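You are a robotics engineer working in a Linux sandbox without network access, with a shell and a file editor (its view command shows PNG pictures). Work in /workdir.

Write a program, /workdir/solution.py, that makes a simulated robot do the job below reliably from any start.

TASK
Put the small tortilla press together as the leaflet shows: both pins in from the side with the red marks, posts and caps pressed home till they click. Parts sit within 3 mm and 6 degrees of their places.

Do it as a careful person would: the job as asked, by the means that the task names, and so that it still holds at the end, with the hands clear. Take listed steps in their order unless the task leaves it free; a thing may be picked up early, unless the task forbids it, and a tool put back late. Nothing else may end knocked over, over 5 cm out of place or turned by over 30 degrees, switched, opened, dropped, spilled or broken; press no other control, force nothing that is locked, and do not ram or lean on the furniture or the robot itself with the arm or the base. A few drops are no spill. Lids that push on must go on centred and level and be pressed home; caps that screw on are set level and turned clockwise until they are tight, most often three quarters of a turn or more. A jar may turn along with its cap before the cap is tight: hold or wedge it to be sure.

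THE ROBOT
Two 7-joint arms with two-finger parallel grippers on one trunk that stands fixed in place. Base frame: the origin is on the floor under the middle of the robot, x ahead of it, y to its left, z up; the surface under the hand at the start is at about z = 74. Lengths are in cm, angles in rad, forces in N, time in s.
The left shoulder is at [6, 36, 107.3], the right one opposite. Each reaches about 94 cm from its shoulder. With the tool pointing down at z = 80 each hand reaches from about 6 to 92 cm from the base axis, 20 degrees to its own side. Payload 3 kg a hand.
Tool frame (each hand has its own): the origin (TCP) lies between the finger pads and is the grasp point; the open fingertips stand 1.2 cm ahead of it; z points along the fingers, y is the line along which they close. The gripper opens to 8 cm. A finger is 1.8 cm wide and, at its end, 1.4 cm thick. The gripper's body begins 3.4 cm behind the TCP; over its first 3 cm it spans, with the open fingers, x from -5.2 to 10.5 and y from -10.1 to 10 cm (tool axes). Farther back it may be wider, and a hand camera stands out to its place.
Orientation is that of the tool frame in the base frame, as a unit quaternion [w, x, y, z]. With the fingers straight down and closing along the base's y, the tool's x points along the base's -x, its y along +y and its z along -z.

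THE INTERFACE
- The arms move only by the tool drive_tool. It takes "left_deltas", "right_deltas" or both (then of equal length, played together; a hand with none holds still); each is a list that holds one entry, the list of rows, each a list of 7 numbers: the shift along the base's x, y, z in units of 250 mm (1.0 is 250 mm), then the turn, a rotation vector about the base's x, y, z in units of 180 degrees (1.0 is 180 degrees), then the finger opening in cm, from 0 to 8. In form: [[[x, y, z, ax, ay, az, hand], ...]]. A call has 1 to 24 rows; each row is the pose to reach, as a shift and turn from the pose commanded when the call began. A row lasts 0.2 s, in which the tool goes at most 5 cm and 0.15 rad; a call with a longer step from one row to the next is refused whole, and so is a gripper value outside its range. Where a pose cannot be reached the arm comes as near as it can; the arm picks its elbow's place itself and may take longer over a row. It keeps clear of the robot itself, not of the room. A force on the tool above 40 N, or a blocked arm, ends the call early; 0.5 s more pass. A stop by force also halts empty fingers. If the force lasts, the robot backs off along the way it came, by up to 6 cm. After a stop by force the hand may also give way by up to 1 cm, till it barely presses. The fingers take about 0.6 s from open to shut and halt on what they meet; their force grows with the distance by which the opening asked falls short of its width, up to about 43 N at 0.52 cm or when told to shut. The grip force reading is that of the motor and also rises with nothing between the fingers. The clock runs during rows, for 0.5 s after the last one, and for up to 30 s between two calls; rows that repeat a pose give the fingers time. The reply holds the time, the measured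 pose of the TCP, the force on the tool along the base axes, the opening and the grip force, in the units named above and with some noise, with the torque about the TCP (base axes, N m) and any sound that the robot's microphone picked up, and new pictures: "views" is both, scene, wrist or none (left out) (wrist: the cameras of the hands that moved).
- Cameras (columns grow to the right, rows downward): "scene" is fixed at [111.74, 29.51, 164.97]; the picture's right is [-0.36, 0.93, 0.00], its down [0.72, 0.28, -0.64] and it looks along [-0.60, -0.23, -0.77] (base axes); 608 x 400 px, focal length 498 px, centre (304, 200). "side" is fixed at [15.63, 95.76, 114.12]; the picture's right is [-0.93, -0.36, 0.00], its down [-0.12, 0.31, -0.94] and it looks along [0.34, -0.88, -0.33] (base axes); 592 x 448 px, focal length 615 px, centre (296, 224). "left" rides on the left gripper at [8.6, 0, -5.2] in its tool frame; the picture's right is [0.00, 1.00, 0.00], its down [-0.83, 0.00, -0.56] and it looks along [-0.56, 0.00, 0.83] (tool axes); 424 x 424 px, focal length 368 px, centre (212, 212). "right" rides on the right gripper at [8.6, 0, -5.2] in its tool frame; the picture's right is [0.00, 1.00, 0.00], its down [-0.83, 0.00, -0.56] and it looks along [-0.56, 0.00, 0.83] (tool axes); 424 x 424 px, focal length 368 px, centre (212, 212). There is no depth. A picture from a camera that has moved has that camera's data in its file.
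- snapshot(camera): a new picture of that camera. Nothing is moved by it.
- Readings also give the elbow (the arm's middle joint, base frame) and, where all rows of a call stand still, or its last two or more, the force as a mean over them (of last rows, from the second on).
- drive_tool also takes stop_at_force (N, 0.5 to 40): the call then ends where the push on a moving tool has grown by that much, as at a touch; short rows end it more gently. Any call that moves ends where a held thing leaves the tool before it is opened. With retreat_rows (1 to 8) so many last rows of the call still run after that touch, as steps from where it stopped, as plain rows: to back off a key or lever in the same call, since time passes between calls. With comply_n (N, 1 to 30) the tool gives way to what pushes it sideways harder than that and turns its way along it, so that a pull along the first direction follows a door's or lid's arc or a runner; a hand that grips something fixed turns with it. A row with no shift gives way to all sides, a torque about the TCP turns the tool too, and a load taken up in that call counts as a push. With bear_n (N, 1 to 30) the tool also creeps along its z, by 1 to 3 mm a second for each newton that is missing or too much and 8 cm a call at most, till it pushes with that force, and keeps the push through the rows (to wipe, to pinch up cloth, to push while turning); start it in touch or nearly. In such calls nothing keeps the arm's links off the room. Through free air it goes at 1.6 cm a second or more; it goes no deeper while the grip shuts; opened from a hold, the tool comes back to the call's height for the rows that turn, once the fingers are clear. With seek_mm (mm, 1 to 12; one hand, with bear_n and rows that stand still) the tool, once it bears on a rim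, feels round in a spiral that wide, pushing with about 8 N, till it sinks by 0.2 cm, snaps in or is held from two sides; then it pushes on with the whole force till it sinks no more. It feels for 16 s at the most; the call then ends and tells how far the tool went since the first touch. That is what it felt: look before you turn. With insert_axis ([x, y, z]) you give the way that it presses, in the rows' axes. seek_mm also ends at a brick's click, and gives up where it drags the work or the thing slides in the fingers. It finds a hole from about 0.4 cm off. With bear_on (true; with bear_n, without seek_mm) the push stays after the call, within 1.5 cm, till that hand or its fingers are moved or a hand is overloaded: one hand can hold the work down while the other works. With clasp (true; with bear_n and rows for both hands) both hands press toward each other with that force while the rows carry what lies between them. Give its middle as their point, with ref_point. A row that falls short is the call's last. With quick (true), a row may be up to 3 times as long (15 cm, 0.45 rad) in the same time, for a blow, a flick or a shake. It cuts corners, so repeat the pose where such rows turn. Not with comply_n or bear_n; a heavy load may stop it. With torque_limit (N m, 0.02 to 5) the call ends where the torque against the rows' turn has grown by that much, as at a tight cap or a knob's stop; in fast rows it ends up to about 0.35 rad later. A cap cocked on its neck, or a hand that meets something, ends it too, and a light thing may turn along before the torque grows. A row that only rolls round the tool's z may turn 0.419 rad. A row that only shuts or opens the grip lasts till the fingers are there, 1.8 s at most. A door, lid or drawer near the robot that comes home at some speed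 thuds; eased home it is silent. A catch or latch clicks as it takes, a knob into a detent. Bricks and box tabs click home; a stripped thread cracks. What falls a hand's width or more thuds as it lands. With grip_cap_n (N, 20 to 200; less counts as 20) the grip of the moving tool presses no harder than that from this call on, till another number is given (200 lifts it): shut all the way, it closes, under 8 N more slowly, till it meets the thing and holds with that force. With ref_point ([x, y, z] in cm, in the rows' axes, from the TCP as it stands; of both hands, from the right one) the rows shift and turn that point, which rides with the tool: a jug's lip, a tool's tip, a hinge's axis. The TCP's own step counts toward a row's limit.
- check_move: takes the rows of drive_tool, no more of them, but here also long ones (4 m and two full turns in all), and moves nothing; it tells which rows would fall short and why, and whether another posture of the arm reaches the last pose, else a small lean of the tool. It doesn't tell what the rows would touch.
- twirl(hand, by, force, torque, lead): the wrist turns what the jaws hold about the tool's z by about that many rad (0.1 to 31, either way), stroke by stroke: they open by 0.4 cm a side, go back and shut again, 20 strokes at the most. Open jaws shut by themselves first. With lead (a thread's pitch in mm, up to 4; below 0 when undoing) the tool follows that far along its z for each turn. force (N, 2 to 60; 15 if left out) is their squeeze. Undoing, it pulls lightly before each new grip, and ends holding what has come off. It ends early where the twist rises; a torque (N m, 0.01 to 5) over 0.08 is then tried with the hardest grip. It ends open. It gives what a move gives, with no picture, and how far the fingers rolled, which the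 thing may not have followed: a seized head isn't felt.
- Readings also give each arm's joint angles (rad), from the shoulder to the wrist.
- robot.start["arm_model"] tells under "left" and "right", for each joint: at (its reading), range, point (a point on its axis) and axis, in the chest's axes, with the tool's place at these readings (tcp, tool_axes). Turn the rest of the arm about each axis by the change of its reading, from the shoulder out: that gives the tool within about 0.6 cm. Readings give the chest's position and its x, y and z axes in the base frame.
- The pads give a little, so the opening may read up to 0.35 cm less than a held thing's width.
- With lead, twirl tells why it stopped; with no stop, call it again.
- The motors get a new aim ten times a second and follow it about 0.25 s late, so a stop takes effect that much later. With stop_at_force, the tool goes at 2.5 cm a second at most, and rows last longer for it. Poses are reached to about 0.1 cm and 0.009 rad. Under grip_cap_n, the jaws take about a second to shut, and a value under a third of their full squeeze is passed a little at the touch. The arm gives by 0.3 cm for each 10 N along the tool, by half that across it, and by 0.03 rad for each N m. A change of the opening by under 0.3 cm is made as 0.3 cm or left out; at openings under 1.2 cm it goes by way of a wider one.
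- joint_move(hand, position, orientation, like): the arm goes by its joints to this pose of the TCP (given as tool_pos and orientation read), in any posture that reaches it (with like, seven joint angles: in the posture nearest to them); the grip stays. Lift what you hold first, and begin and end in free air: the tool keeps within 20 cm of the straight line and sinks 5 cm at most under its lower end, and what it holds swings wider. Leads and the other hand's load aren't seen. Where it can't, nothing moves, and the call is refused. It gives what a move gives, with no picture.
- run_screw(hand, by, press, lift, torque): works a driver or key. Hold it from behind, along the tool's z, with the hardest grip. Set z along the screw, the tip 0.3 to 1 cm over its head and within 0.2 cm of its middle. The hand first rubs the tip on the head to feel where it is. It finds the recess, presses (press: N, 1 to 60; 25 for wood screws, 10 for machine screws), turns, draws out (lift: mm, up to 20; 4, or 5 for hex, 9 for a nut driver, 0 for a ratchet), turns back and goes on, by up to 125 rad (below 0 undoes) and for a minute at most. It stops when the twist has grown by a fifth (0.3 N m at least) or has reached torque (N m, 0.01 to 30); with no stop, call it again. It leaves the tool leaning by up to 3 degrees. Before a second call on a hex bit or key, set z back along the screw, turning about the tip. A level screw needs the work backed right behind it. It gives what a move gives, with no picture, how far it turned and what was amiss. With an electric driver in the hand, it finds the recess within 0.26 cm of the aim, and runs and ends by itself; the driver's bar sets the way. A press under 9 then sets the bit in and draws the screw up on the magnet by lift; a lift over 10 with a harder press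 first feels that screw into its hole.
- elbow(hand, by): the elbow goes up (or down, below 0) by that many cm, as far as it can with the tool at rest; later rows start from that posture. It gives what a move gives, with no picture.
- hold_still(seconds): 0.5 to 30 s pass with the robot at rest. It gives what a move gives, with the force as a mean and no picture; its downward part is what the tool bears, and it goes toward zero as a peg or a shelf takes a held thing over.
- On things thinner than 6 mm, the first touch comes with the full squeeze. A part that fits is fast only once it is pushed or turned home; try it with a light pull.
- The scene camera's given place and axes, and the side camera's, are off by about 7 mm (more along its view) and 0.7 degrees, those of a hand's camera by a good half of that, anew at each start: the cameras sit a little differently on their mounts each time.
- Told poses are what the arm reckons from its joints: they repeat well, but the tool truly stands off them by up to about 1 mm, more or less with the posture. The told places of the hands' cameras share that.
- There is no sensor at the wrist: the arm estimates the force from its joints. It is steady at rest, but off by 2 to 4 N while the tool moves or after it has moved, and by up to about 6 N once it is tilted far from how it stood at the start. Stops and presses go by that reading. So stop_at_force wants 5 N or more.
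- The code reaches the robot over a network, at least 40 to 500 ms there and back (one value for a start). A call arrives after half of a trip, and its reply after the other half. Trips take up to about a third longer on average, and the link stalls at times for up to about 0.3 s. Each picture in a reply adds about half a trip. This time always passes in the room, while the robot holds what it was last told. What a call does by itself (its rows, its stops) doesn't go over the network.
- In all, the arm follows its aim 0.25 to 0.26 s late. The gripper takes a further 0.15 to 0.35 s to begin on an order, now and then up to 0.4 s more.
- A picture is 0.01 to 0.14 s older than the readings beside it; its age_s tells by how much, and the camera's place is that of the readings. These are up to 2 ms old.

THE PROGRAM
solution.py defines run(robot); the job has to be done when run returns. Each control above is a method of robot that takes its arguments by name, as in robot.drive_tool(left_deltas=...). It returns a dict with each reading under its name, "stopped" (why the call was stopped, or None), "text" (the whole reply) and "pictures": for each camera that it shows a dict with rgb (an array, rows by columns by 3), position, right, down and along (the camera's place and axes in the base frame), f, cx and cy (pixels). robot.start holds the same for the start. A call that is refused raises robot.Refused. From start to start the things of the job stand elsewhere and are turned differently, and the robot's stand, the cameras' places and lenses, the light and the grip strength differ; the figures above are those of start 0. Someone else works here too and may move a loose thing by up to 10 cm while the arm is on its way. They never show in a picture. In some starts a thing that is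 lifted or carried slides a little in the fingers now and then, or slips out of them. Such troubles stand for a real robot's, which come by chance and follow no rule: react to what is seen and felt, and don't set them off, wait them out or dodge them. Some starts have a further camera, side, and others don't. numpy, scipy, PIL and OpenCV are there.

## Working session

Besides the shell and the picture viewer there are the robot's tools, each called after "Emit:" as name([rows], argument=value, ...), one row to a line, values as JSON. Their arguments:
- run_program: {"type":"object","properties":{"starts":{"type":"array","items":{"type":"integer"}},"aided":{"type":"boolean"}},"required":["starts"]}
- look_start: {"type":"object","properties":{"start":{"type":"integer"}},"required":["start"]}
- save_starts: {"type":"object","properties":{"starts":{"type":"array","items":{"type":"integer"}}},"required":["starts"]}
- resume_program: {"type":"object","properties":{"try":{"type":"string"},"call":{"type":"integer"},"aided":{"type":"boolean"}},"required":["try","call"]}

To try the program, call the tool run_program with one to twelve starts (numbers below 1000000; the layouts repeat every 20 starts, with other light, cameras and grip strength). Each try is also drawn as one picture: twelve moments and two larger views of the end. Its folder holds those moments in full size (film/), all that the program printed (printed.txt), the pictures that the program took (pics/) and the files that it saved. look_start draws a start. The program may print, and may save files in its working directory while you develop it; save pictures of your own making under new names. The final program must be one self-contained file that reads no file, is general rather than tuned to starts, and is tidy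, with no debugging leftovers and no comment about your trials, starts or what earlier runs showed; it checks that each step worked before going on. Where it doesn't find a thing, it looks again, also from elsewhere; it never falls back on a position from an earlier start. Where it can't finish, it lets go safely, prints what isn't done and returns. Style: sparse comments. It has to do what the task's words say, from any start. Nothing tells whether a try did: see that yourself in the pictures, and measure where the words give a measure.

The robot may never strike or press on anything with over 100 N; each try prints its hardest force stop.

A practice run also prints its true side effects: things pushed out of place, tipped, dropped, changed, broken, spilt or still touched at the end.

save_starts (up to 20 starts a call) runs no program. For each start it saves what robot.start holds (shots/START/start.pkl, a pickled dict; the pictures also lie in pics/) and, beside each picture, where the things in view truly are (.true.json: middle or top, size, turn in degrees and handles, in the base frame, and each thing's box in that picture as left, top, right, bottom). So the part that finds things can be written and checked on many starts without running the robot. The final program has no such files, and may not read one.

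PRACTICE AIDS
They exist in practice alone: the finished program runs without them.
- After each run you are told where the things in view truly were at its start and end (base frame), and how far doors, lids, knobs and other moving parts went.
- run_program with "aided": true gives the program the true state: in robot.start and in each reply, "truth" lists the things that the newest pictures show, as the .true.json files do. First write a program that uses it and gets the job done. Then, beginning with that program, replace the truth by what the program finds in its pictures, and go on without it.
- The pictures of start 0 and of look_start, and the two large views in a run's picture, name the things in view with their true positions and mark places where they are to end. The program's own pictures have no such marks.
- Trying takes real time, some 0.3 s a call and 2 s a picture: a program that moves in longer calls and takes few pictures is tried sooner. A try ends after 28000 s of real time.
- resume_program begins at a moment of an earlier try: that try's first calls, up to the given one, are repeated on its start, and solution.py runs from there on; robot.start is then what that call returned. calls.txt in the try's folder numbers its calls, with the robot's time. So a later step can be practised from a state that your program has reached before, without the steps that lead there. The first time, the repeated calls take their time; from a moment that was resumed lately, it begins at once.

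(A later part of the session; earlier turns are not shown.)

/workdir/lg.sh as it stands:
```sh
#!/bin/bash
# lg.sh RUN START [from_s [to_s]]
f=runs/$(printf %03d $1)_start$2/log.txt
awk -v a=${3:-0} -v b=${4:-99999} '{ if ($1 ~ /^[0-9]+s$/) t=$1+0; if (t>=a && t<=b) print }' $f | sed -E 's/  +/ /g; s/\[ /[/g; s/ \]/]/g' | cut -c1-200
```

Emit:
run_program(starts=[22,23,24,25,27,31,32,35,39,40], aided=true)

```text
start 22: the program ran to its end; ended at 1118 s after 616 calls; force stops 1, the hardest at 40 N; side effects: none; picture: runs/034_start22/film.png
truly, at the start (base frame, cm): press base middle [59.0, 6.3, 77.7], turned 99.0 degrees; press lid middle [61.0, 45.0, 76.9], turned -138.0 degrees; press lever middle [67.0, -20.2, 76.9], turned 180.0 degrees; long hinge pin middle [58.0, -19.8, 76.2], turned -180.0 degrees; short lever pin middle [51.0, -21.5, 76.2], turned -180.0 degrees; press post middle [45.0, 20.3, 79.2], turned -90.0 degrees; press post middle [45.0, -7.7, 79.2], turned -90.0 degrees; pin cap middle [58.1, 25.3, 76.4], turned 0.0 degrees; pin cap middle [51.1, 25.3, 76.4], turned 0.0 degrees; tortilla press leaflet middle [86.6, 19.2, 87.3], turned -90.0 degrees; grey work board middle [56.0, 6.3, 75.1], turned -90.0 degrees
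truly, at the end (base frame, cm): press base middle [49.3, 9.1, 77.7], turned -103.0 degrees; press lid middle [51.4, 8.5, 79.7], turned -102.0 degrees; press lever middle [52.1, 8.4, 82.6], turned -103.0 degrees; long hinge pin middle [58.8, 6.8, 79.0], turned -13.0 degrees; short lever pin middle [40.5, 11.0, 82.6], turned 167.0 degrees; press post middle [40.1, 9.1, 80.3], turned 77.0 degrees; press post middle [41.0, 13.2, 80.3], turned 77.0 degrees; pin cap middle [60.2, 12.9, 79.0], turned 167.0 degrees; pin cap middle [41.5, 15.1, 82.6], turned -13.0 degrees
Trouble: the lid did not go down into its place.
Trouble: the lid did not go down into its place.
Trouble: there is no room to lay the lid down.
Trouble: the long pin slipped out of the right hand.
Trouble: the long pin's cap slipped out of the left hand.
Trouble: the left hand was stopped on its way.
The press is together.

start 23: the program ran to its end; ended at 962 s after 475 calls; force stops 0; side effects: none; picture: runs/034_start23/film.png
truly, at the start (base frame, cm): press base middle [49.0, 8.9, 77.7], turned 92.0 degrees; press lid middle [45.1, 42.3, 76.9], turned -77.0 degrees; press lever middle [63.6, -15.9, 76.9], turned -14.0 degrees; long hinge pin middle [54.6, -15.8, 76.2], turned -179.0 degrees; short lever pin middle [47.7, -17.7, 76.2], turned -179.0 degrees; press post middle [40.8, 24.0, 79.2], turned -89.0 degrees; press post middle [41.4, -4.0, 79.2], turned -89.0 degrees; pin cap middle [53.7, 29.3, 76.4], turned 1.0 degrees; pin cap middle [46.7, 29.1, 76.4], turned 1.0 degrees; tortilla press leaflet middle [81.6, 15.5, 87.3], turned -92.0 degrees; grey work board middle [52.1, 10.3, 75.1], turned -89.0 degrees
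truly, at the end (base frame, cm): press base middle [46.9, 9.4, 77.7], turned -96.0 degrees; press lid middle [49.2, 9.2, 79.7], turned -96.0 degrees; press lever middle [49.7, 9.1, 82.6], turned -95.0 degrees; long hinge pin middle [56.7, 8.3, 79.0], turned 174.0 degrees; short lever pin middle [38.0, 10.2, 82.6], turned 175.0 degrees; press post middle [37.8, 8.3, 80.3], turned 85.0 degrees; press post middle [38.2, 12.4, 80.3], turned 84.0 degrees; pin cap middle [57.3, 14.5, 79.0], turned -6.0 degrees; pin cap middle [38.4, 14.4, 82.6], turned -5.0 degrees
The press is together.

start 24: the program ran to its end; ended at 857 s after 455 calls; force stops 0; side effects: none; picture: runs/034_start24/film.png
truly, at the start (base frame, cm): press base middle [57.0, 3.4, 77.7], turned -91.0 degrees; press lid middle [61.7, 38.5, 76.9], turned 131.0 degrees; press lever middle [71.1, -22.1, 76.8], turned 172.0 degrees; long hinge pin middle [59.4, -22.8, 76.2], turned 179.0 degrees; short lever pin middle [52.3, -24.4, 76.2], turned 179.0 degrees; press post middle [47.0, 17.5, 79.2], turned -91.0 degrees; press post middle [46.6, -10.5, 79.2], turned -91.0 degrees; pin cap middle [60.1, 22.3, 76.4], turned -1.0 degrees; pin cap middle [53.1, 22.4, 76.4], turned -1.0 degrees; grey work board middle [57.8, 3.4, 75.1], turned -91.0 degrees; tortilla press leaflet middle [86.1, 8.9, 87.3], turned -90.0 degrees
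truly, at the end (base frame, cm): press base middle [52.9, 5.5, 77.7], turned -82.0 degrees; press lid middle [55.2, 5.8, 79.7], turned -82.0 degrees; press lever middle [55.7, 5.9, 82.6], turned -82.0 degrees; long hinge pin middle [62.7, 6.8, 79.0], turned -172.0 degrees; short lever pin middle [44.1, 4.1, 82.6], turned -172.0 degrees; press post middle [43.7, 6.3, 80.3], turned -82.0 degrees; press post middle [44.3, 2.1, 80.3], turned -82.0 degrees; pin cap middle [61.8, 12.9, 79.0], turned 8.0 degrees; pin cap middle [43.5, 8.3, 82.6], turned 8.0 degrees
The press is together.

start 25: the program ran to its end; ended at 935 s after 471 calls; force stops 0; side effects: none; picture: runs/034_start25/film.png
truly, at the start (base frame, cm): press base middle [46.8, 2.6, 77.7], turned -89.0 degrees; press lid middle [52.5, 36.8, 76.9], turned 135.0 degrees; press lever middle [35.7, -28.3, 76.3], turned 177.0 degrees; long hinge pin middle [49.9, -23.5, 76.2], turned -179.0 degrees; short lever pin middle [42.9, -25.3, 76.2], turned -179.0 degrees; press post middle [36.5, 16.5, 79.2], turned -89.0 degrees; press post middle [36.8, -11.5, 79.2], turned -89.0 degrees; pin cap middle [49.5, 21.7, 76.4], turned 1.0 degrees; pin cap middle [42.5, 21.6, 76.4], turned 1.0 degrees; tortilla press leaflet middle [77.0, -0.6, 87.3], turned -88.0 degrees; grey work board middle [47.6, 2.6, 75.1], turned -89.0 degrees
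truly, at the end (base frame, cm): press base middle [43.2, 2.5, 77.7], turned -89.0 degrees; press lid middle [45.4, 2.5, 79.7], turned -89.0 degrees; press lever middle [46.0, 2.5, 82.6], turned -89.0 degrees; long hinge pin middle [52.9, 2.5, 79.0], turned -179.0 degrees; short lever pin middle [34.2, 2.1, 82.6], turned -179.0 degrees; press post middle [34.1, 4.4, 80.3], turned -88.0 degrees; press post middle [34.2, 0.2, 80.3], turned -89.0 degrees; pin cap middle [52.8, 8.7, 79.0], turned 1.0 degrees; pin cap middle [34.1, 6.3, 82.6], turned 1.0 degrees
The press is together.

start 27: the program ran to its end; ended at 859 s after 468 calls; force stops 0; side effects: none; picture: runs/034_start27/film.png
truly, at the start (base frame, cm): press base middle [42.6, 17.1, 77.7], turned 94.0 degrees; press lid middle [52.4, 55.2, 76.9], turned 124.0 degrees; press lever middle [37.6, -19.1, 76.3], turned 100.0 degrees; long hinge pin middle [45.4, -5.7, 76.2], turned -179.0 degrees; short lever pin middle [38.5, -7.6, 76.2], turned -179.0 degrees; press post middle [31.6, 34.1, 79.2], turned -89.0 degrees; press post middle [32.2, 6.1, 79.2], turned -89.0 degrees; pin cap middle [44.6, 39.4, 76.4], turned 1.0 degrees; pin cap middle [37.6, 39.3, 76.4], turned 1.0 degrees; grey work board middle [42.9, 20.4, 75.1], turned -89.0 degrees; tortilla press leaflet middle [72.8, 15.9, 87.3], turned -90.0 degrees
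truly, at the end (base frame, cm): press base middle [41.0, 13.0, 77.7], turned -92.0 degrees; press lid middle [43.3, 12.9, 79.7], turned -92.0 degrees; press lever middle [43.8, 12.9, 82.6], turned -92.0 degrees; long hinge pin middle [50.9, 12.5, 79.0], turned 178.0 degrees; short lever pin middle [32.0, 13.2, 82.6], turned 178.0 degrees; press post middle [32.1, 15.4, 80.3], turned 88.0 degrees; press post middle [31.9, 11.2, 80.3], turned 88.0 degrees; pin cap middle [51.1, 18.7, 79.0], turned -2.0 degrees; pin cap middle [32.2, 17.4, 82.6], turned -2.0 degrees
The press is together.

start 31: the program ran to its end; ended at 952 s after 487 calls; force stops 1, the hardest at 40 N; side effects: none; picture: runs/034_start31/film.png
truly, at the start (base frame, cm): press base middle [37.1, 0.6, 77.7], turned 85.0 degrees; press lid middle [47.0, 40.2, 76.9], turned 106.0 degrees; press lever middle [54.3, -19.1, 76.9], turned 1.0 degrees; long hinge pin middle [43.6, -24.3, 76.2], turned 178.0 degrees; short lever pin middle [36.5, -25.8, 76.2], turned 178.0 degrees; press post middle [31.9, 16.3, 79.2], turned -92.0 degrees; press post middle [31.0, -11.7, 79.2], turned -92.0 degrees; pin cap middle [45.1, 20.8, 76.4], turned -2.0 degrees; pin cap middle [38.1, 21.1, 76.4], turned -2.0 degrees; tortilla press leaflet middle [72.6, 0.6, 87.3], turned -89.0 degrees; grey work board middle [42.4, 1.9, 75.1], turned -92.0 degrees
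truly, at the end (base frame, cm): press base middle [39.0, 1.2, 77.7], turned -87.0 degrees; press lid middle [41.2, 1.4, 79.7], turned -87.0 degrees; press lever middle [41.8, 1.3, 82.6], turned -87.0 degrees; long hinge pin middle [48.8, 1.6, 79.0], turned -177.0 degrees; short lever pin middle [30.1, 0.6, 82.6], turned -177.0 degrees; press post middle [30.1, -1.4, 80.3], turned 93.0 degrees; press post middle [29.9, 2.8, 80.3], turned 93.0 degrees; pin cap middle [48.5, 7.8, 79.0], turned 3.0 degrees; pin cap middle [29.8, 4.7, 82.6], turned 3.0 degrees
The press is together.

start 32: the program ran to its end; ended at 1179 s after 596 calls; force stops 7, the hardest at 42 N; side effects: none; picture: runs/034_start32/film.png
truly, at the start (base frame, cm): press base middle [42.6, 13.0, 77.7], turned -90.0 degrees; press lid middle [54.2, 50.5, 76.9], turned -112.0 degrees; press lever middle [57.7, -8.9, 76.6], turned -177.0 degrees; long hinge pin middle [45.3, -13.1, 76.2], turned 180.0 degrees; short lever pin middle [38.3, -14.8, 76.2], turned 180.0 degrees; press post middle [32.5, 27.1, 79.2], turned -90.0 degrees; press post middle [32.4, -0.9, 79.2], turned -90.0 degrees; pin cap middle [45.6, 32.0, 76.4], turned 0.0 degrees; pin cap middle [38.6, 32.0, 76.4], turned 0.0 degrees; grey work board middle [43.4, 13.0, 75.1], turned -90.0 degrees; tortilla press leaflet middle [72.5, 15.2, 87.3], turned -89.0 degrees
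truly, at the end (base frame, cm): press base middle [40.9, 11.3, 77.7], turned -91.0 degrees; press lid middle [43.1, 11.3, 79.7], turned -90.0 degrees; press lever middle [43.7, 11.3, 82.6], turned -91.0 degrees; long hinge pin middle [50.6, 11.1, 79.0], turned 179.0 degrees; short lever pin middle [31.9, 11.3, 82.6], turned 179.0 degrees; press post middle [31.9, 13.5, 80.3], turned -91.0 degrees; press post middle [31.9, 9.3, 80.3], turned -91.0 degrees; pin cap middle [50.7, 17.3, 79.0], turned -1.0 degrees; pin cap middle [32.0, 15.5, 82.6], turned -1.0 degrees
Trouble: the first post did not click home.
Trouble: the long pin slipped out of the right hand.
Trouble: the lever is not on the press.
The press is together.

start 35: the program ran to its end; ended at 926 s after 437 calls; force stops 0; side effects: none; picture: runs/034_start35/film.png
truly, at the start (base frame, cm): press base middle [45.4, 9.7, 77.7], turned -94.0 degrees; press lid middle [61.6, 49.4, 76.9], turned -180.0 degrees; press lever middle [64.6, -16.1, 76.9], turned -180.0 degrees; long hinge pin middle [55.5, -15.8, 76.2], turned -180.0 degrees; short lever pin middle [48.5, -17.5, 76.2], turned -180.0 degrees; press post middle [42.6, 24.4, 79.2], turned -90.0 degrees; press post middle [42.6, -3.6, 79.2], turned -90.0 degrees; pin cap middle [55.7, 29.4, 76.4], turned 0.0 degrees; pin cap middle [48.7, 29.4, 76.4], turned 0.0 degrees; grey work board middle [53.6, 10.4, 75.1], turned -90.0 degrees; tortilla press leaflet middle [82.1, 9.2, 87.3], turned -88.0 degrees
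truly, at the end (base frame, cm): press base middle [45.4, 9.8, 77.7], turned -95.0 degrees; press lid middle [47.7, 9.6, 79.7], turned -95.0 degrees; press lever middle [48.2, 9.6, 82.6], turned -94.0 degrees; long hinge pin middle [55.2, 8.9, 79.0], turned 175.0 degrees; short lever pin middle [36.4, 10.4, 82.6], turned 176.0 degrees; press post middle [36.6, 12.6, 80.3], turned -94.0 degrees; press post middle [36.3, 8.4, 80.3], turned -94.0 degrees; pin cap middle [55.7, 15.0, 79.0], turned -5.0 degrees; pin cap middle [36.7, 14.6, 82.6], turned -4.0 degrees
The press is together.

start 39: the program ran to its end; ended at 1794 s after 774 calls; force stops 0; side effects: none; picture: runs/034_start39/film.png
truly, at the start (base frame, cm): press base middle [45.6, 15.3, 77.7], turned -88.0 degrees; press lid middle [43.4, 44.7, 76.9], turned 14.0 degrees; press lever middle [46.7, -23.3, 76.3], turned 178.0 degrees; long hinge pin middle [43.1, -15.6, 76.2], turned 178.0 degrees; short lever pin middle [36.0, -17.0, 76.2], turned 178.0 degrees; press post middle [31.5, 25.0, 79.2], turned -92.0 degrees; press post middle [30.6, -3.0, 79.2], turned -92.0 degrees; pin cap middle [44.8, 29.6, 76.4], turned -2.0 degrees; pin cap middle [37.8, 29.8, 76.4], turned -2.0 degrees; tortilla press leaflet middle [71.8, 15.6, 87.3], turned -89.0 degrees; grey work board middle [42.1, 10.6, 75.1], turned -92.0 degrees
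truly, at the end (base frame, cm): press base middle [40.3, 11.3, 77.7], turned -91.0 degrees; press lid middle [42.5, 11.3, 79.7], turned -91.0 degrees; press lever middle [43.1, 11.1, 82.6], turned -92.0 degrees; long hinge pin middle [50.1, 11.0, 79.0], turned 179.0 degrees; short lever pin middle [31.3, 11.3, 82.6], turned 180.0 degrees; press post middle [31.3, 13.5, 80.3], turned -91.0 degrees; press post middle [31.2, 9.3, 80.3], turned -91.0 degrees; pin cap middle [50.2, 17.2, 79.0], turned -1.0 degrees; pin cap middle [37.8, 29.8, 76.4], turned -2.0 degrees
Trouble: the short pin is not home.
Trouble: the short pin is nowhere to be seen.
Trouble: there is no way to take the short pin.
Trouble: the short pin is nowhere to be seen.
Trouble: the short pin is nowhere to be seen.
Trouble: the short pin is nowhere to be seen.
Trouble: the short pin is nowhere to be seen.
Trouble: the short pin is nowhere to be seen.
Trouble: the short pin is nowhere to be seen.
Not done: short pin, short pin's cap.

start 40: the program ran to its end; ended at 907 s after 467 calls; force stops 0; side effects: none; picture: runs/034_start40/film.png
truly, at the start (base frame, cm): press base middle [56.8, 6.2, 77.7], turned -88.0 degrees; press lid middle [59.5, 43.2, 76.9], turned 111.0 degrees; press lever middle [64.7, -28.3, 76.8], turned 171.0 degrees; long hinge pin middle [57.9, -22.3, 76.2], turned 179.0 degrees; short lever pin middle [50.9, -23.9, 76.2], turned 179.0 degrees; press post middle [45.5, 18.1, 79.2], turned -91.0 degrees; press post middle [45.1, -9.9, 79.2], turned -91.0 degrees; pin cap middle [58.7, 22.9, 76.4], turned -1.0 degrees; pin cap middle [51.7, 23.0, 76.4], turned -1.0 degrees; grey work board middle [56.3, 3.9, 75.1], turned -91.0 degrees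; tortilla press leaflet middle [87.0, 6.0, 87.3], turned -92.0 degrees
truly, at the end (base frame, cm): press base middle [54.4, 6.1, 77.7], turned -82.0 degrees; press lid middle [56.6, 6.4, 79.7], turned -82.0 degrees; press lever middle [57.2, 6.4, 82.6], turned -83.0 degrees; long hinge pin middle [64.1, 7.2, 79.0], turned -172.0 degrees; short lever pin middle [45.5, 4.7, 82.6], turned -172.0 degrees; press post middle [45.2, 6.9, 80.3], turned -82.0 degrees; press post middle [45.8, 2.8, 80.3], turned -82.0 degrees; pin cap middle [63.3, 13.4, 79.0], turned 8.0 degrees; pin cap middle [45.0, 8.9, 82.6], turned 8.0 degrees
The press is together.
```

```bash
cd /workdir && cat > lg2.sh <<'E'
#!/bin/bash
./lg.sh "$@" | cut -c1-175 | awk '/^ check/{c++; if(c>1) next} !/^ check/{c=0} {print}'
E
chmod +x lg2.sh; ./lg2.sh 34 39 690 1130
```

```text
691s study lever 2 77 0.05 0.04 0.04 
691s see base @[40.43 10.85 77.98] -89 0.74 0.75 0.02 ERR [0.03 0.05 0.08] tilt 0
691s refit lever @[43.2 10.92 82.61] -89 0.78 0.72 ERR [0. 0.12 0.01] tilt 0
691s checked lever -0.03 -0.03 -0.02 1.41 
703s study short pin 2 56 0.02 0.02 0.02 
703s find short pin @[36.08 -17.53 76.25] 87 0.31 0.14 117 ERR [0.11 0.07 0.06] tilt 90
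703s take short pin right 0.74 1.13 1.72 1.80 
724s refit short pin @[36.06 -17.53 76.23] 88 0.42 0.57 ERR [0.09 0.07 0.04] tilt 90
730s gripped short pin 1.66 1.72 
747s study short pin 2 2 0.06 0.06 0.08 
750s see base @[40.45 10.81 77.98] -88 0.71 0.71 0.00 ERR [0.05 0.01 0.08] tilt 0
750s refit lever @[43.27 10.91 82.7] -89 0.84 0.78 ERR [0.07 0.11 0.1] tilt 0
750s checked lever -0.05 0.01 0.04 1.28 
750s held short pin @[31.69 1.36 82.75] 91 0.60 54 [0.06 -0.03 -0.03 | 0.0 -0.6 0.4] ERR [0.08 0.06 0.15] tilt 90
750s goal short pin [3.92 -9.80 7.40 | 0.0 0.0 180.0] 
759s probe short pin 0 0.00 0.00 0.36 -1.10 -0.70 -0.90 
763s probe short pin 0 0.00 0.17 1.17 0.70 -0.20 -1.70 
776s pin in short pin 0.30 -0.13 -0.12 
787s home short pin True -0.84 0 
>> Trouble: the short pin is not home.
807s study short pin 2 63 0.03 0.03 0.04 
807s find short pin @[25.84 13.43 76.62] -92 0.02 0.02 123 ERR [-5.49 1.53 -5.97] tilt 90
837s study short pin 2 30 0.16 0.09 0.28 
837s find short pin @[31.33 10.56 82.15] 92 0.21 0.12 127 ERR [0. -0.14 -0.44] tilt 90
880s find short pin @[54.67 -20.1 76.32] 177 0.02 0.01 122 ERR [22.79 -31.37 -6.43] tilt 90
930s unwind right [0.04 -0.49 -0.55 2.61 -0.3 0.98 -0.3] 
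930s find short pin @[54.69 -31.34 75.42] 179 0.01 0.01 122 ERR [22.79 -42.63 -7.22] tilt 90
>> Trouble: the short pin is nowhere to be seen.
969s study short pin 2 30 0.16 0.09 0.28 
969s find short pin @[31.94 9.58 76.17] 93 0.31 0.10 127 ERR [0.6 -1.12 -6.43] tilt 90
993s study short pin 2 36 0.13 0.06 0.13 
993s find short pin @[33.1 8.92 76.4] 91 0.43 0.02 23 ERR [1.79 -1.78 -6.2] tilt 90
>> Trouble: there is no way to take the short pin.
1016s study short pin 2 52 0.12 0.04 0.10 
1016s find short pin @[34.37 9.89 75.92] 91 0.08 0.03 123 ERR [3.06 -0.81 -6.67] tilt 90
1035s study short pin 2 33 0.15 0.08 0.26 
1035s find short pin @[31.5 9.22 82.58] 88 0.30 0.20 127 ERR [0.23 -1.48 -0.02] tilt 90
1072s find short pin @[51.66 -31.2 76.53] -2 0.02 0.01 122 ERR [20.96 -42.52 -6.07] tilt 90
1118s find short pin @[54.69 -31.32 75.43] 179 0.02 0.01 122 ERR [22.79 -42.6 -7.22] tilt 90
>> Trouble: the short pin is nowhere to be seen.
```

```bash
cd /workdir && ./lg2.sh 34 32 | grep -n -E '^ !|>>' | cut -c1-150; ./lg2.sh 34 32 140 290;  ./lg2.sh 34 22 | grep -n -E '^ !|>>' | cut -c1-150; ./lg2.sh 34 31 | grep  -E '^ !|>>' | cut -c1-150
```

```text
26: ! 161s right [33.53 11.19 86.22] ['stopped in row 3 (right hand): the force on the tool passed its limit at 40 N (the readings are from after the 
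28: ! 168s right [33.72 11.03 85.61] ['stopped in row 2 (right hand): the force on the tool passed its limit at 42 N (the readings are from after the 
30: ! 174s right [33.64 11.12 85.58] ['stopped in row 4 (right hand): the force on the tool passed its limit at 41 N (the readings are from after the 
32: ! 179s right [33.67 11.17 85.59] ['stopped in row 4 (right hand): the force on the tool passed its limit at 42 N (the readings are from after the 
34: ! 183s right [33.68 10.71 85.59] ['stopped in row 2 (right hand): the force on the tool passed its limit at 41 N (the readings are from after the 
36: ! 187s right [33.7 11.07 85.58] ['stopped in row 3 (right hand): the force on the tool passed its limit at 41 N (the readings are from after the s
38: ! 192s right [33.65 10.96 85.38] ['stopped in row 2 (right hand): the force on the tool passed its limit at 42 N (the readings are from after the 
42:>> Trouble: the first post did not click home.
95: ! 523s right [45.63 -18.65 84.26] ['stopped in row 4 (right hand): the held thing left the tool; the commanded pose is now the measured one']
96:>> Trouble: the long pin slipped out of the right hand.
147:>> Trouble: the lever is not on the press.
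206:>> The press is together.
152s study first post 2 0 0.08 0.08 0.06 
159s see base @[42.65 13. 77.96] -90 0.78 0.79 0.01 ERR [0.05 -0. 0.06] tilt 0
159s held first post @[33.71 10.91 85.35] -90 0.62 2 [-0.07 -0.03 0.00 | -0.7 6.4 0.1] ERR [-0.01 0.2 1.99] tilt 6
159s goal first post [2.12 -9.80 1.10 | 0.0 0.0 0.0] 
 ! 161s right [33.53 11.19 86.22] ['stopped in row 3 (right hand): the force on the tool passed its limit at 40 N (the readings are from after the stop); the commanded pose is
164s probe first post 0.00 0.00 0 -1.03 -0.70 0.60 -1.80 
 ! 168s right [33.72 11.03 85.61] ['stopped in row 2 (right hand): the force on the tool passed its limit at 42 N (the readings are from after the stop); the commanded pose is
169s probe first post 0.00 0.10 0 -0.65 -1.10 1.20 0.80 
 ! 174s right [33.64 11.12 85.58] ['stopped in row 4 (right hand): the force on the tool passed its limit at 41 N (the readings are from after the stop); the commanded pose is
174s probe first post -0.00 -0.10 0 -0.62 0.20 -1.10 2.90 
 ! 179s right [33.67 11.17 85.59] ['stopped in row 4 (right hand): the force on the tool passed its limit at 42 N (the readings are from after the stop); the commanded pose is
179s probe first post -0.09 -0.05 0 -0.63 -0.60 0.50 -0.30 
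 ! 183s right [33.68 10.71 85.59] ['stopped in row 2 (right hand): the force on the tool passed its limit at 41 N (the readings are from after the stop); the commanded pose is
183s probe first post 0.09 0.05 0 -0.63 -2.60 -1.80 3.50 
 ! 187s right [33.7 11.07 85.58] ['stopped in row 3 (right hand): the force on the tool passed its limit at 41 N (the readings are from after the stop); the commanded pose is 
187s probe first post -0.09 0.05 0 -0.62 -2.40 -1.60 2.30 
 ! 192s right [33.65 10.96 85.38] ['stopped in row 2 (right hand): the force on the tool passed its limit at 42 N (the readings are from after the stop); the commanded pose is
192s probe first post 0.09 -0.05 0 -0.42 -2.70 0.10 -0.40 
198s probe first post 0.17 0.00 0 0.90 -2.50 -0.30 1.00 
199s post down first post 0.05 0.01 1.00 
>> Trouble: the first post did not click home.
218s study first post 2 0 0.06 0.07 0.04 
230s unwind left [-0.16 -0.44 -0.35 2.61 -0.18 0.96 -0.38] 
230s see base @[42.65 12.97 77.95] -90 0.80 0.81 0.01 ERR [-0.05 -0.03 0.05] tilt 0
230s held first post @[33.64 10.87 84.51] -90 0.82 2 [0.13 0.03 0.88 | 0.4 -0.5 -0.0] ERR [-0.06 -0.02 0.04] tilt 1
230s goal first post [2.12 -9.80 1.10 | 0.0 0.0 0.0] 
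235s probe first post 0.00 0.00 0 1.17 -2.40 -1.20 -0.60 
237s post down first post -0.01 0.04 0.12 
244s press first post True 16.50 4 
258s study second post 2 32 0.02 0.02 0.03 
258s find second post @[32.43 27.13 80.28] 90 0.88 0.33 31 ERR [-0.06 0.03 0.11] tilt 0
258s face second post 0.30 -0.35 
258s take second post right 0.60 0.19 2.92 1.80 
269s refit second post @[32.45 27.13 80.28] 90 0.79 0.78 ERR [-0.05 0.04 0.11] tilt 0
275s gripped second post 2.91 2.92 
62:>> Trouble: the lid did not go down into its place.
70:>> Trouble: the lid did not go down into its place.
71:>> Trouble: there is no room to lay the lid down.
88: ! 468s right [57.9 -26.04 79.7] ['stopped in row 5 (right hand): the held thing left the tool; the commanded pose is now the measured one']
89:>> Trouble: the long pin slipped out of the right hand.
123: ! 636s left [60.4 18.7 84.28] ['stopped in row 9 (left hand): the held thing left the tool; the commanded pose is now the measured one']
124:>> Trouble: the long pin's cap slipped out of the left hand.
206: ! 1094s left [50.21 8.87 84.88] ['stopped in row 12 (left hand): the force on the tool passed its limit at 40 N (the readings are from after the 
207:>> Trouble: the left hand was stopped on its way.
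212:>> The press is together.
 ! 838s left [38.12 21.34 77.45] ['stopped in row 6 (left hand): the force on the tool passed its limit at 40 N (the readings are from after the stop)
>> The press is together.
```

```bash
cd /workdir && ./lg2.sh 34 22 290 452; ./lg2.sh 34 22 1040; ./lg2.sh 34 32 690 850
```

```text
301s study base 2 59 0.01 0.01 0.01 
301s find base @[49.43 9.07 77.88] -104 0.81 0.10 15 ERR [0.03 0.07 -0.02] tilt 0
318s study lid 2 67 0.02 0.02 0.02 
318s find lid @[60.98 45.15 77.2] -138 0.70 0.42 15 ERR [0.01 0.13 0.02] tilt 0
318s take lid left 0.85 0.12 3.00 1.80 
327s refit lid @[60.92 45.16 77.18] -138 0.63 0.67 ERR [-0.06 0.14 0.] tilt 0
333s gripped lid 3.00 3.00 
354s study lid 2 2 0.03 0.03 0.03 
358s see base @[49.5 8.96 77.98] -104 0.56 0.64 0.13 ERR [0.1 -0.04 0.08] tilt 0
358s held lid @[51.58 8.56 82.98] -104 0.65 2 [-0.03 0.01 -0.05 | 0.3 0.5 0.3] ERR [0. 0.05 -0.] tilt 1
358s goal lid [0.00 -0.10 2.80 | 0.0 0.0 0.0] 
363s probe lid 0 0 0 1.06 -1.70 1.60 0.30 
365s laid lid 0.09 -0.10 1.12 
>> Trouble: the lid did not go down into its place.
381s study lid 2 1 0.03 0.03 0.03 
385s see base @[49.5 8.95 77.98] -104 0.66 0.66 0.01 ERR [0.1 -0.05 0.08] tilt 0
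385s held lid @[51.8 8.4 83.13] -104 0.68 2 [0.07 0.03 0.02 | -0.1 -8.7 0.2] ERR [0.07 0.08 0.06] tilt 8
385s goal lid [0.00 -0.10 2.80 | 0.0 0.0 0.0] 
389s probe lid 0 0 0 0.46 0.10 1.60 -3.00 
394s probe lid 0.12 0 0 1.03 -0.30 0.80 -2.60 
395s laid lid 0.02 0.02 1.57 
>> Trouble: the lid did not go down into its place.
>> Trouble: there is no room to lay the lid down.
 check right fall short: row 5, 6, 7, 8 (row 5: the arm would meet the other arm; short by 0.5 cm and 0.035 rad; no clear posture reaches the l
411s study lid 2 1 0.02 0.05 0.03 
415s see base @[49.49 8.96 77.97] -104 0.63 0.63 0.02 ERR [0.09 -0.04 0.07] tilt 0
415s held lid @[51.78 8.19 82.71] -103 0.77 2 [-0.06 -0.17 0.36 | 0.1 -8.4 -0.2] ERR [0.05 -0.03 0.04] tilt 8
415s goal lid [0.00 -0.10 2.80 | 0.0 0.0 0.0] 
420s probe lid 0 0 0 1.34 0.10 1.30 -2.90 
423s laid lid 0.03 -0.03 -0.02 
435s study lid 2 59 0.02 0.03 0.03 
435s see base @[49.43 8.98 77.84] -103 0.62 0.72 0.14 ERR [0.03 -0.02 -0.06] tilt 0
435s refit lid @[51.5 8.48 79.95] -103 0.60 0.64 ERR [0.03 0.07 -0.03] tilt 0
435s checked lid 0.02 -0.08 0.03 0.31 
450s study long pin 2 86 0.02 0.02 0.02 
450s find long pin @[58.04 -20.47 76.16] 89 0.49 0.30 23 ERR [0.05 -0.07 -0.05] tilt 90
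450s take long pin right 0.82 0.72 1.72 1.80 
1046s cap on short pin's cap 0.00 0.00 0.81 
1061s press short pin's cap True 16.03 5 
1066s head short pin's cap [5.88 -9.7 7.97] 
1081s study lid 2 56 0.02 0.02 0.03 
1081s see base @[49.29 9.08 77.92] -103 0.61 0.61 0.01 ERR [-0.01 -0.02 0.02] tilt 0
1081s refit lid @[51.37 8.41 80.05] -102 0.50 0.60 ERR [-0. -0.09 0.07] tilt 0
1081s aside lid 0.19 
1081s take lid left 0.01 0.12 3.00 1.80 
1091s unwind left [-0.11 -0.45 -0.41 2.61 -0.22 0.97 -0.36] 
 ! 1094s left [50.21 8.87 84.88] ['stopped in row 12 (left hand): the force on the tool passed its limit at 40 N (the readings are from after the stop); the commanded pose is 
>> Trouble: the left hand was stopped on its way.
1110s study lever 2 65 0.04 0.02 0.02 
1110s see base @[49.27 9.16 77.89] -103 0.63 0.64 0.03 ERR [-0.03 0.06 -0.01] tilt 0
1110s refit lever @[52.04 8.41 82.6] -103 0.75 0.72 ERR [-0.06 0.01 -0.] tilt 0
1110s aside lever 0.11 
>> The press is together.
697s unwind right [0.1 -0.51 -0.61 2.6 -0.34 1. -0.26] 
697s see base @[40.92 11.35 77.93] -91 0.71 0.74 0.04 ERR [0.02 0.05 0.03] tilt 0
697s held long pin's cap @[50.82 19.55 80.11] -91 0.69 2 [0.10 -0.04 -0.05 | 0.0 0.8 -0.1] ERR [0.02 0.15 0.11] tilt 90
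697s goal long pin's cap [-6.20 9.00 3.80 | -30.0 0.0 0.0] 
708s home long pin True -0.00 0 
716s cap on long pin's cap 0.00 0.00 0.84 
734s press long pin's cap True 16.92 6 
740s head long pin's cap [7.42 9.09 4.6] 
758s study lever 2 49 0.02 0.03 0.03 
758s find lever @[57.84 -8.8 76.66] -176 0.78 0.63 31 ERR [0.04 0.1 0.06] tilt 20
758s face lever 0.30 -0.39 
758s take lever right 1.50 8.55 2.20 1.80 
771s refit lever @[57.79 -8.82 76.69] -176 0.72 0.72 ERR [-0.01 0.08 0.09] tilt 20
778s gripped lever 2.19 2.20 
 check left fall short: row 4, 5, 6 (row 4: the arm would meet the other arm; short by 2.3 cm and 0.017 rad; no clear posture reaches the last
799s study lever 2 0 0.07 0.05 0.07 
802s see base @[40.96 11.3 77.94] -90 0.66 0.67 0.04 ERR [0.06 0. 0.04] tilt 0
802s held lever @[43.76 11.31 86.14] -91 0.86 2 [0.01 0.02 -0.09 | 0.3 -0.1 0.2] ERR [0.06 0.01 0.04] tilt 0
802s goal lever [0.00 -9.80 7.40 | 0.0 0.0 0.0] 
807s probe lever 0 0 0 0.72 -2.40 -0.90 -1.90 
813s probe lever 0.12 0 0 1.10 0.40 1.20 2.90 
817s laid lever -0.01 0.02 0.11 
830s study lever 2 71 0.06 0.04 0.05 
830s see base @[40.94 11.33 77.95] -90 0.69 0.69 0.02 ERR [0.04 0.03 0.05] tilt 0
830s refit lever @[43.8 11.16 82.66] -91 0.12 0.08 ERR [0.1 0.06 -0.54] tilt 13
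>> Trouble: the lever is not on the press.
850s study lever 2 30 0.14 0.23 0.27 
850s find lever @[43.82 11.12 83.38] -91 0.87 0.09 32 ERR [0.12 0.02 0.18] tilt 13
```

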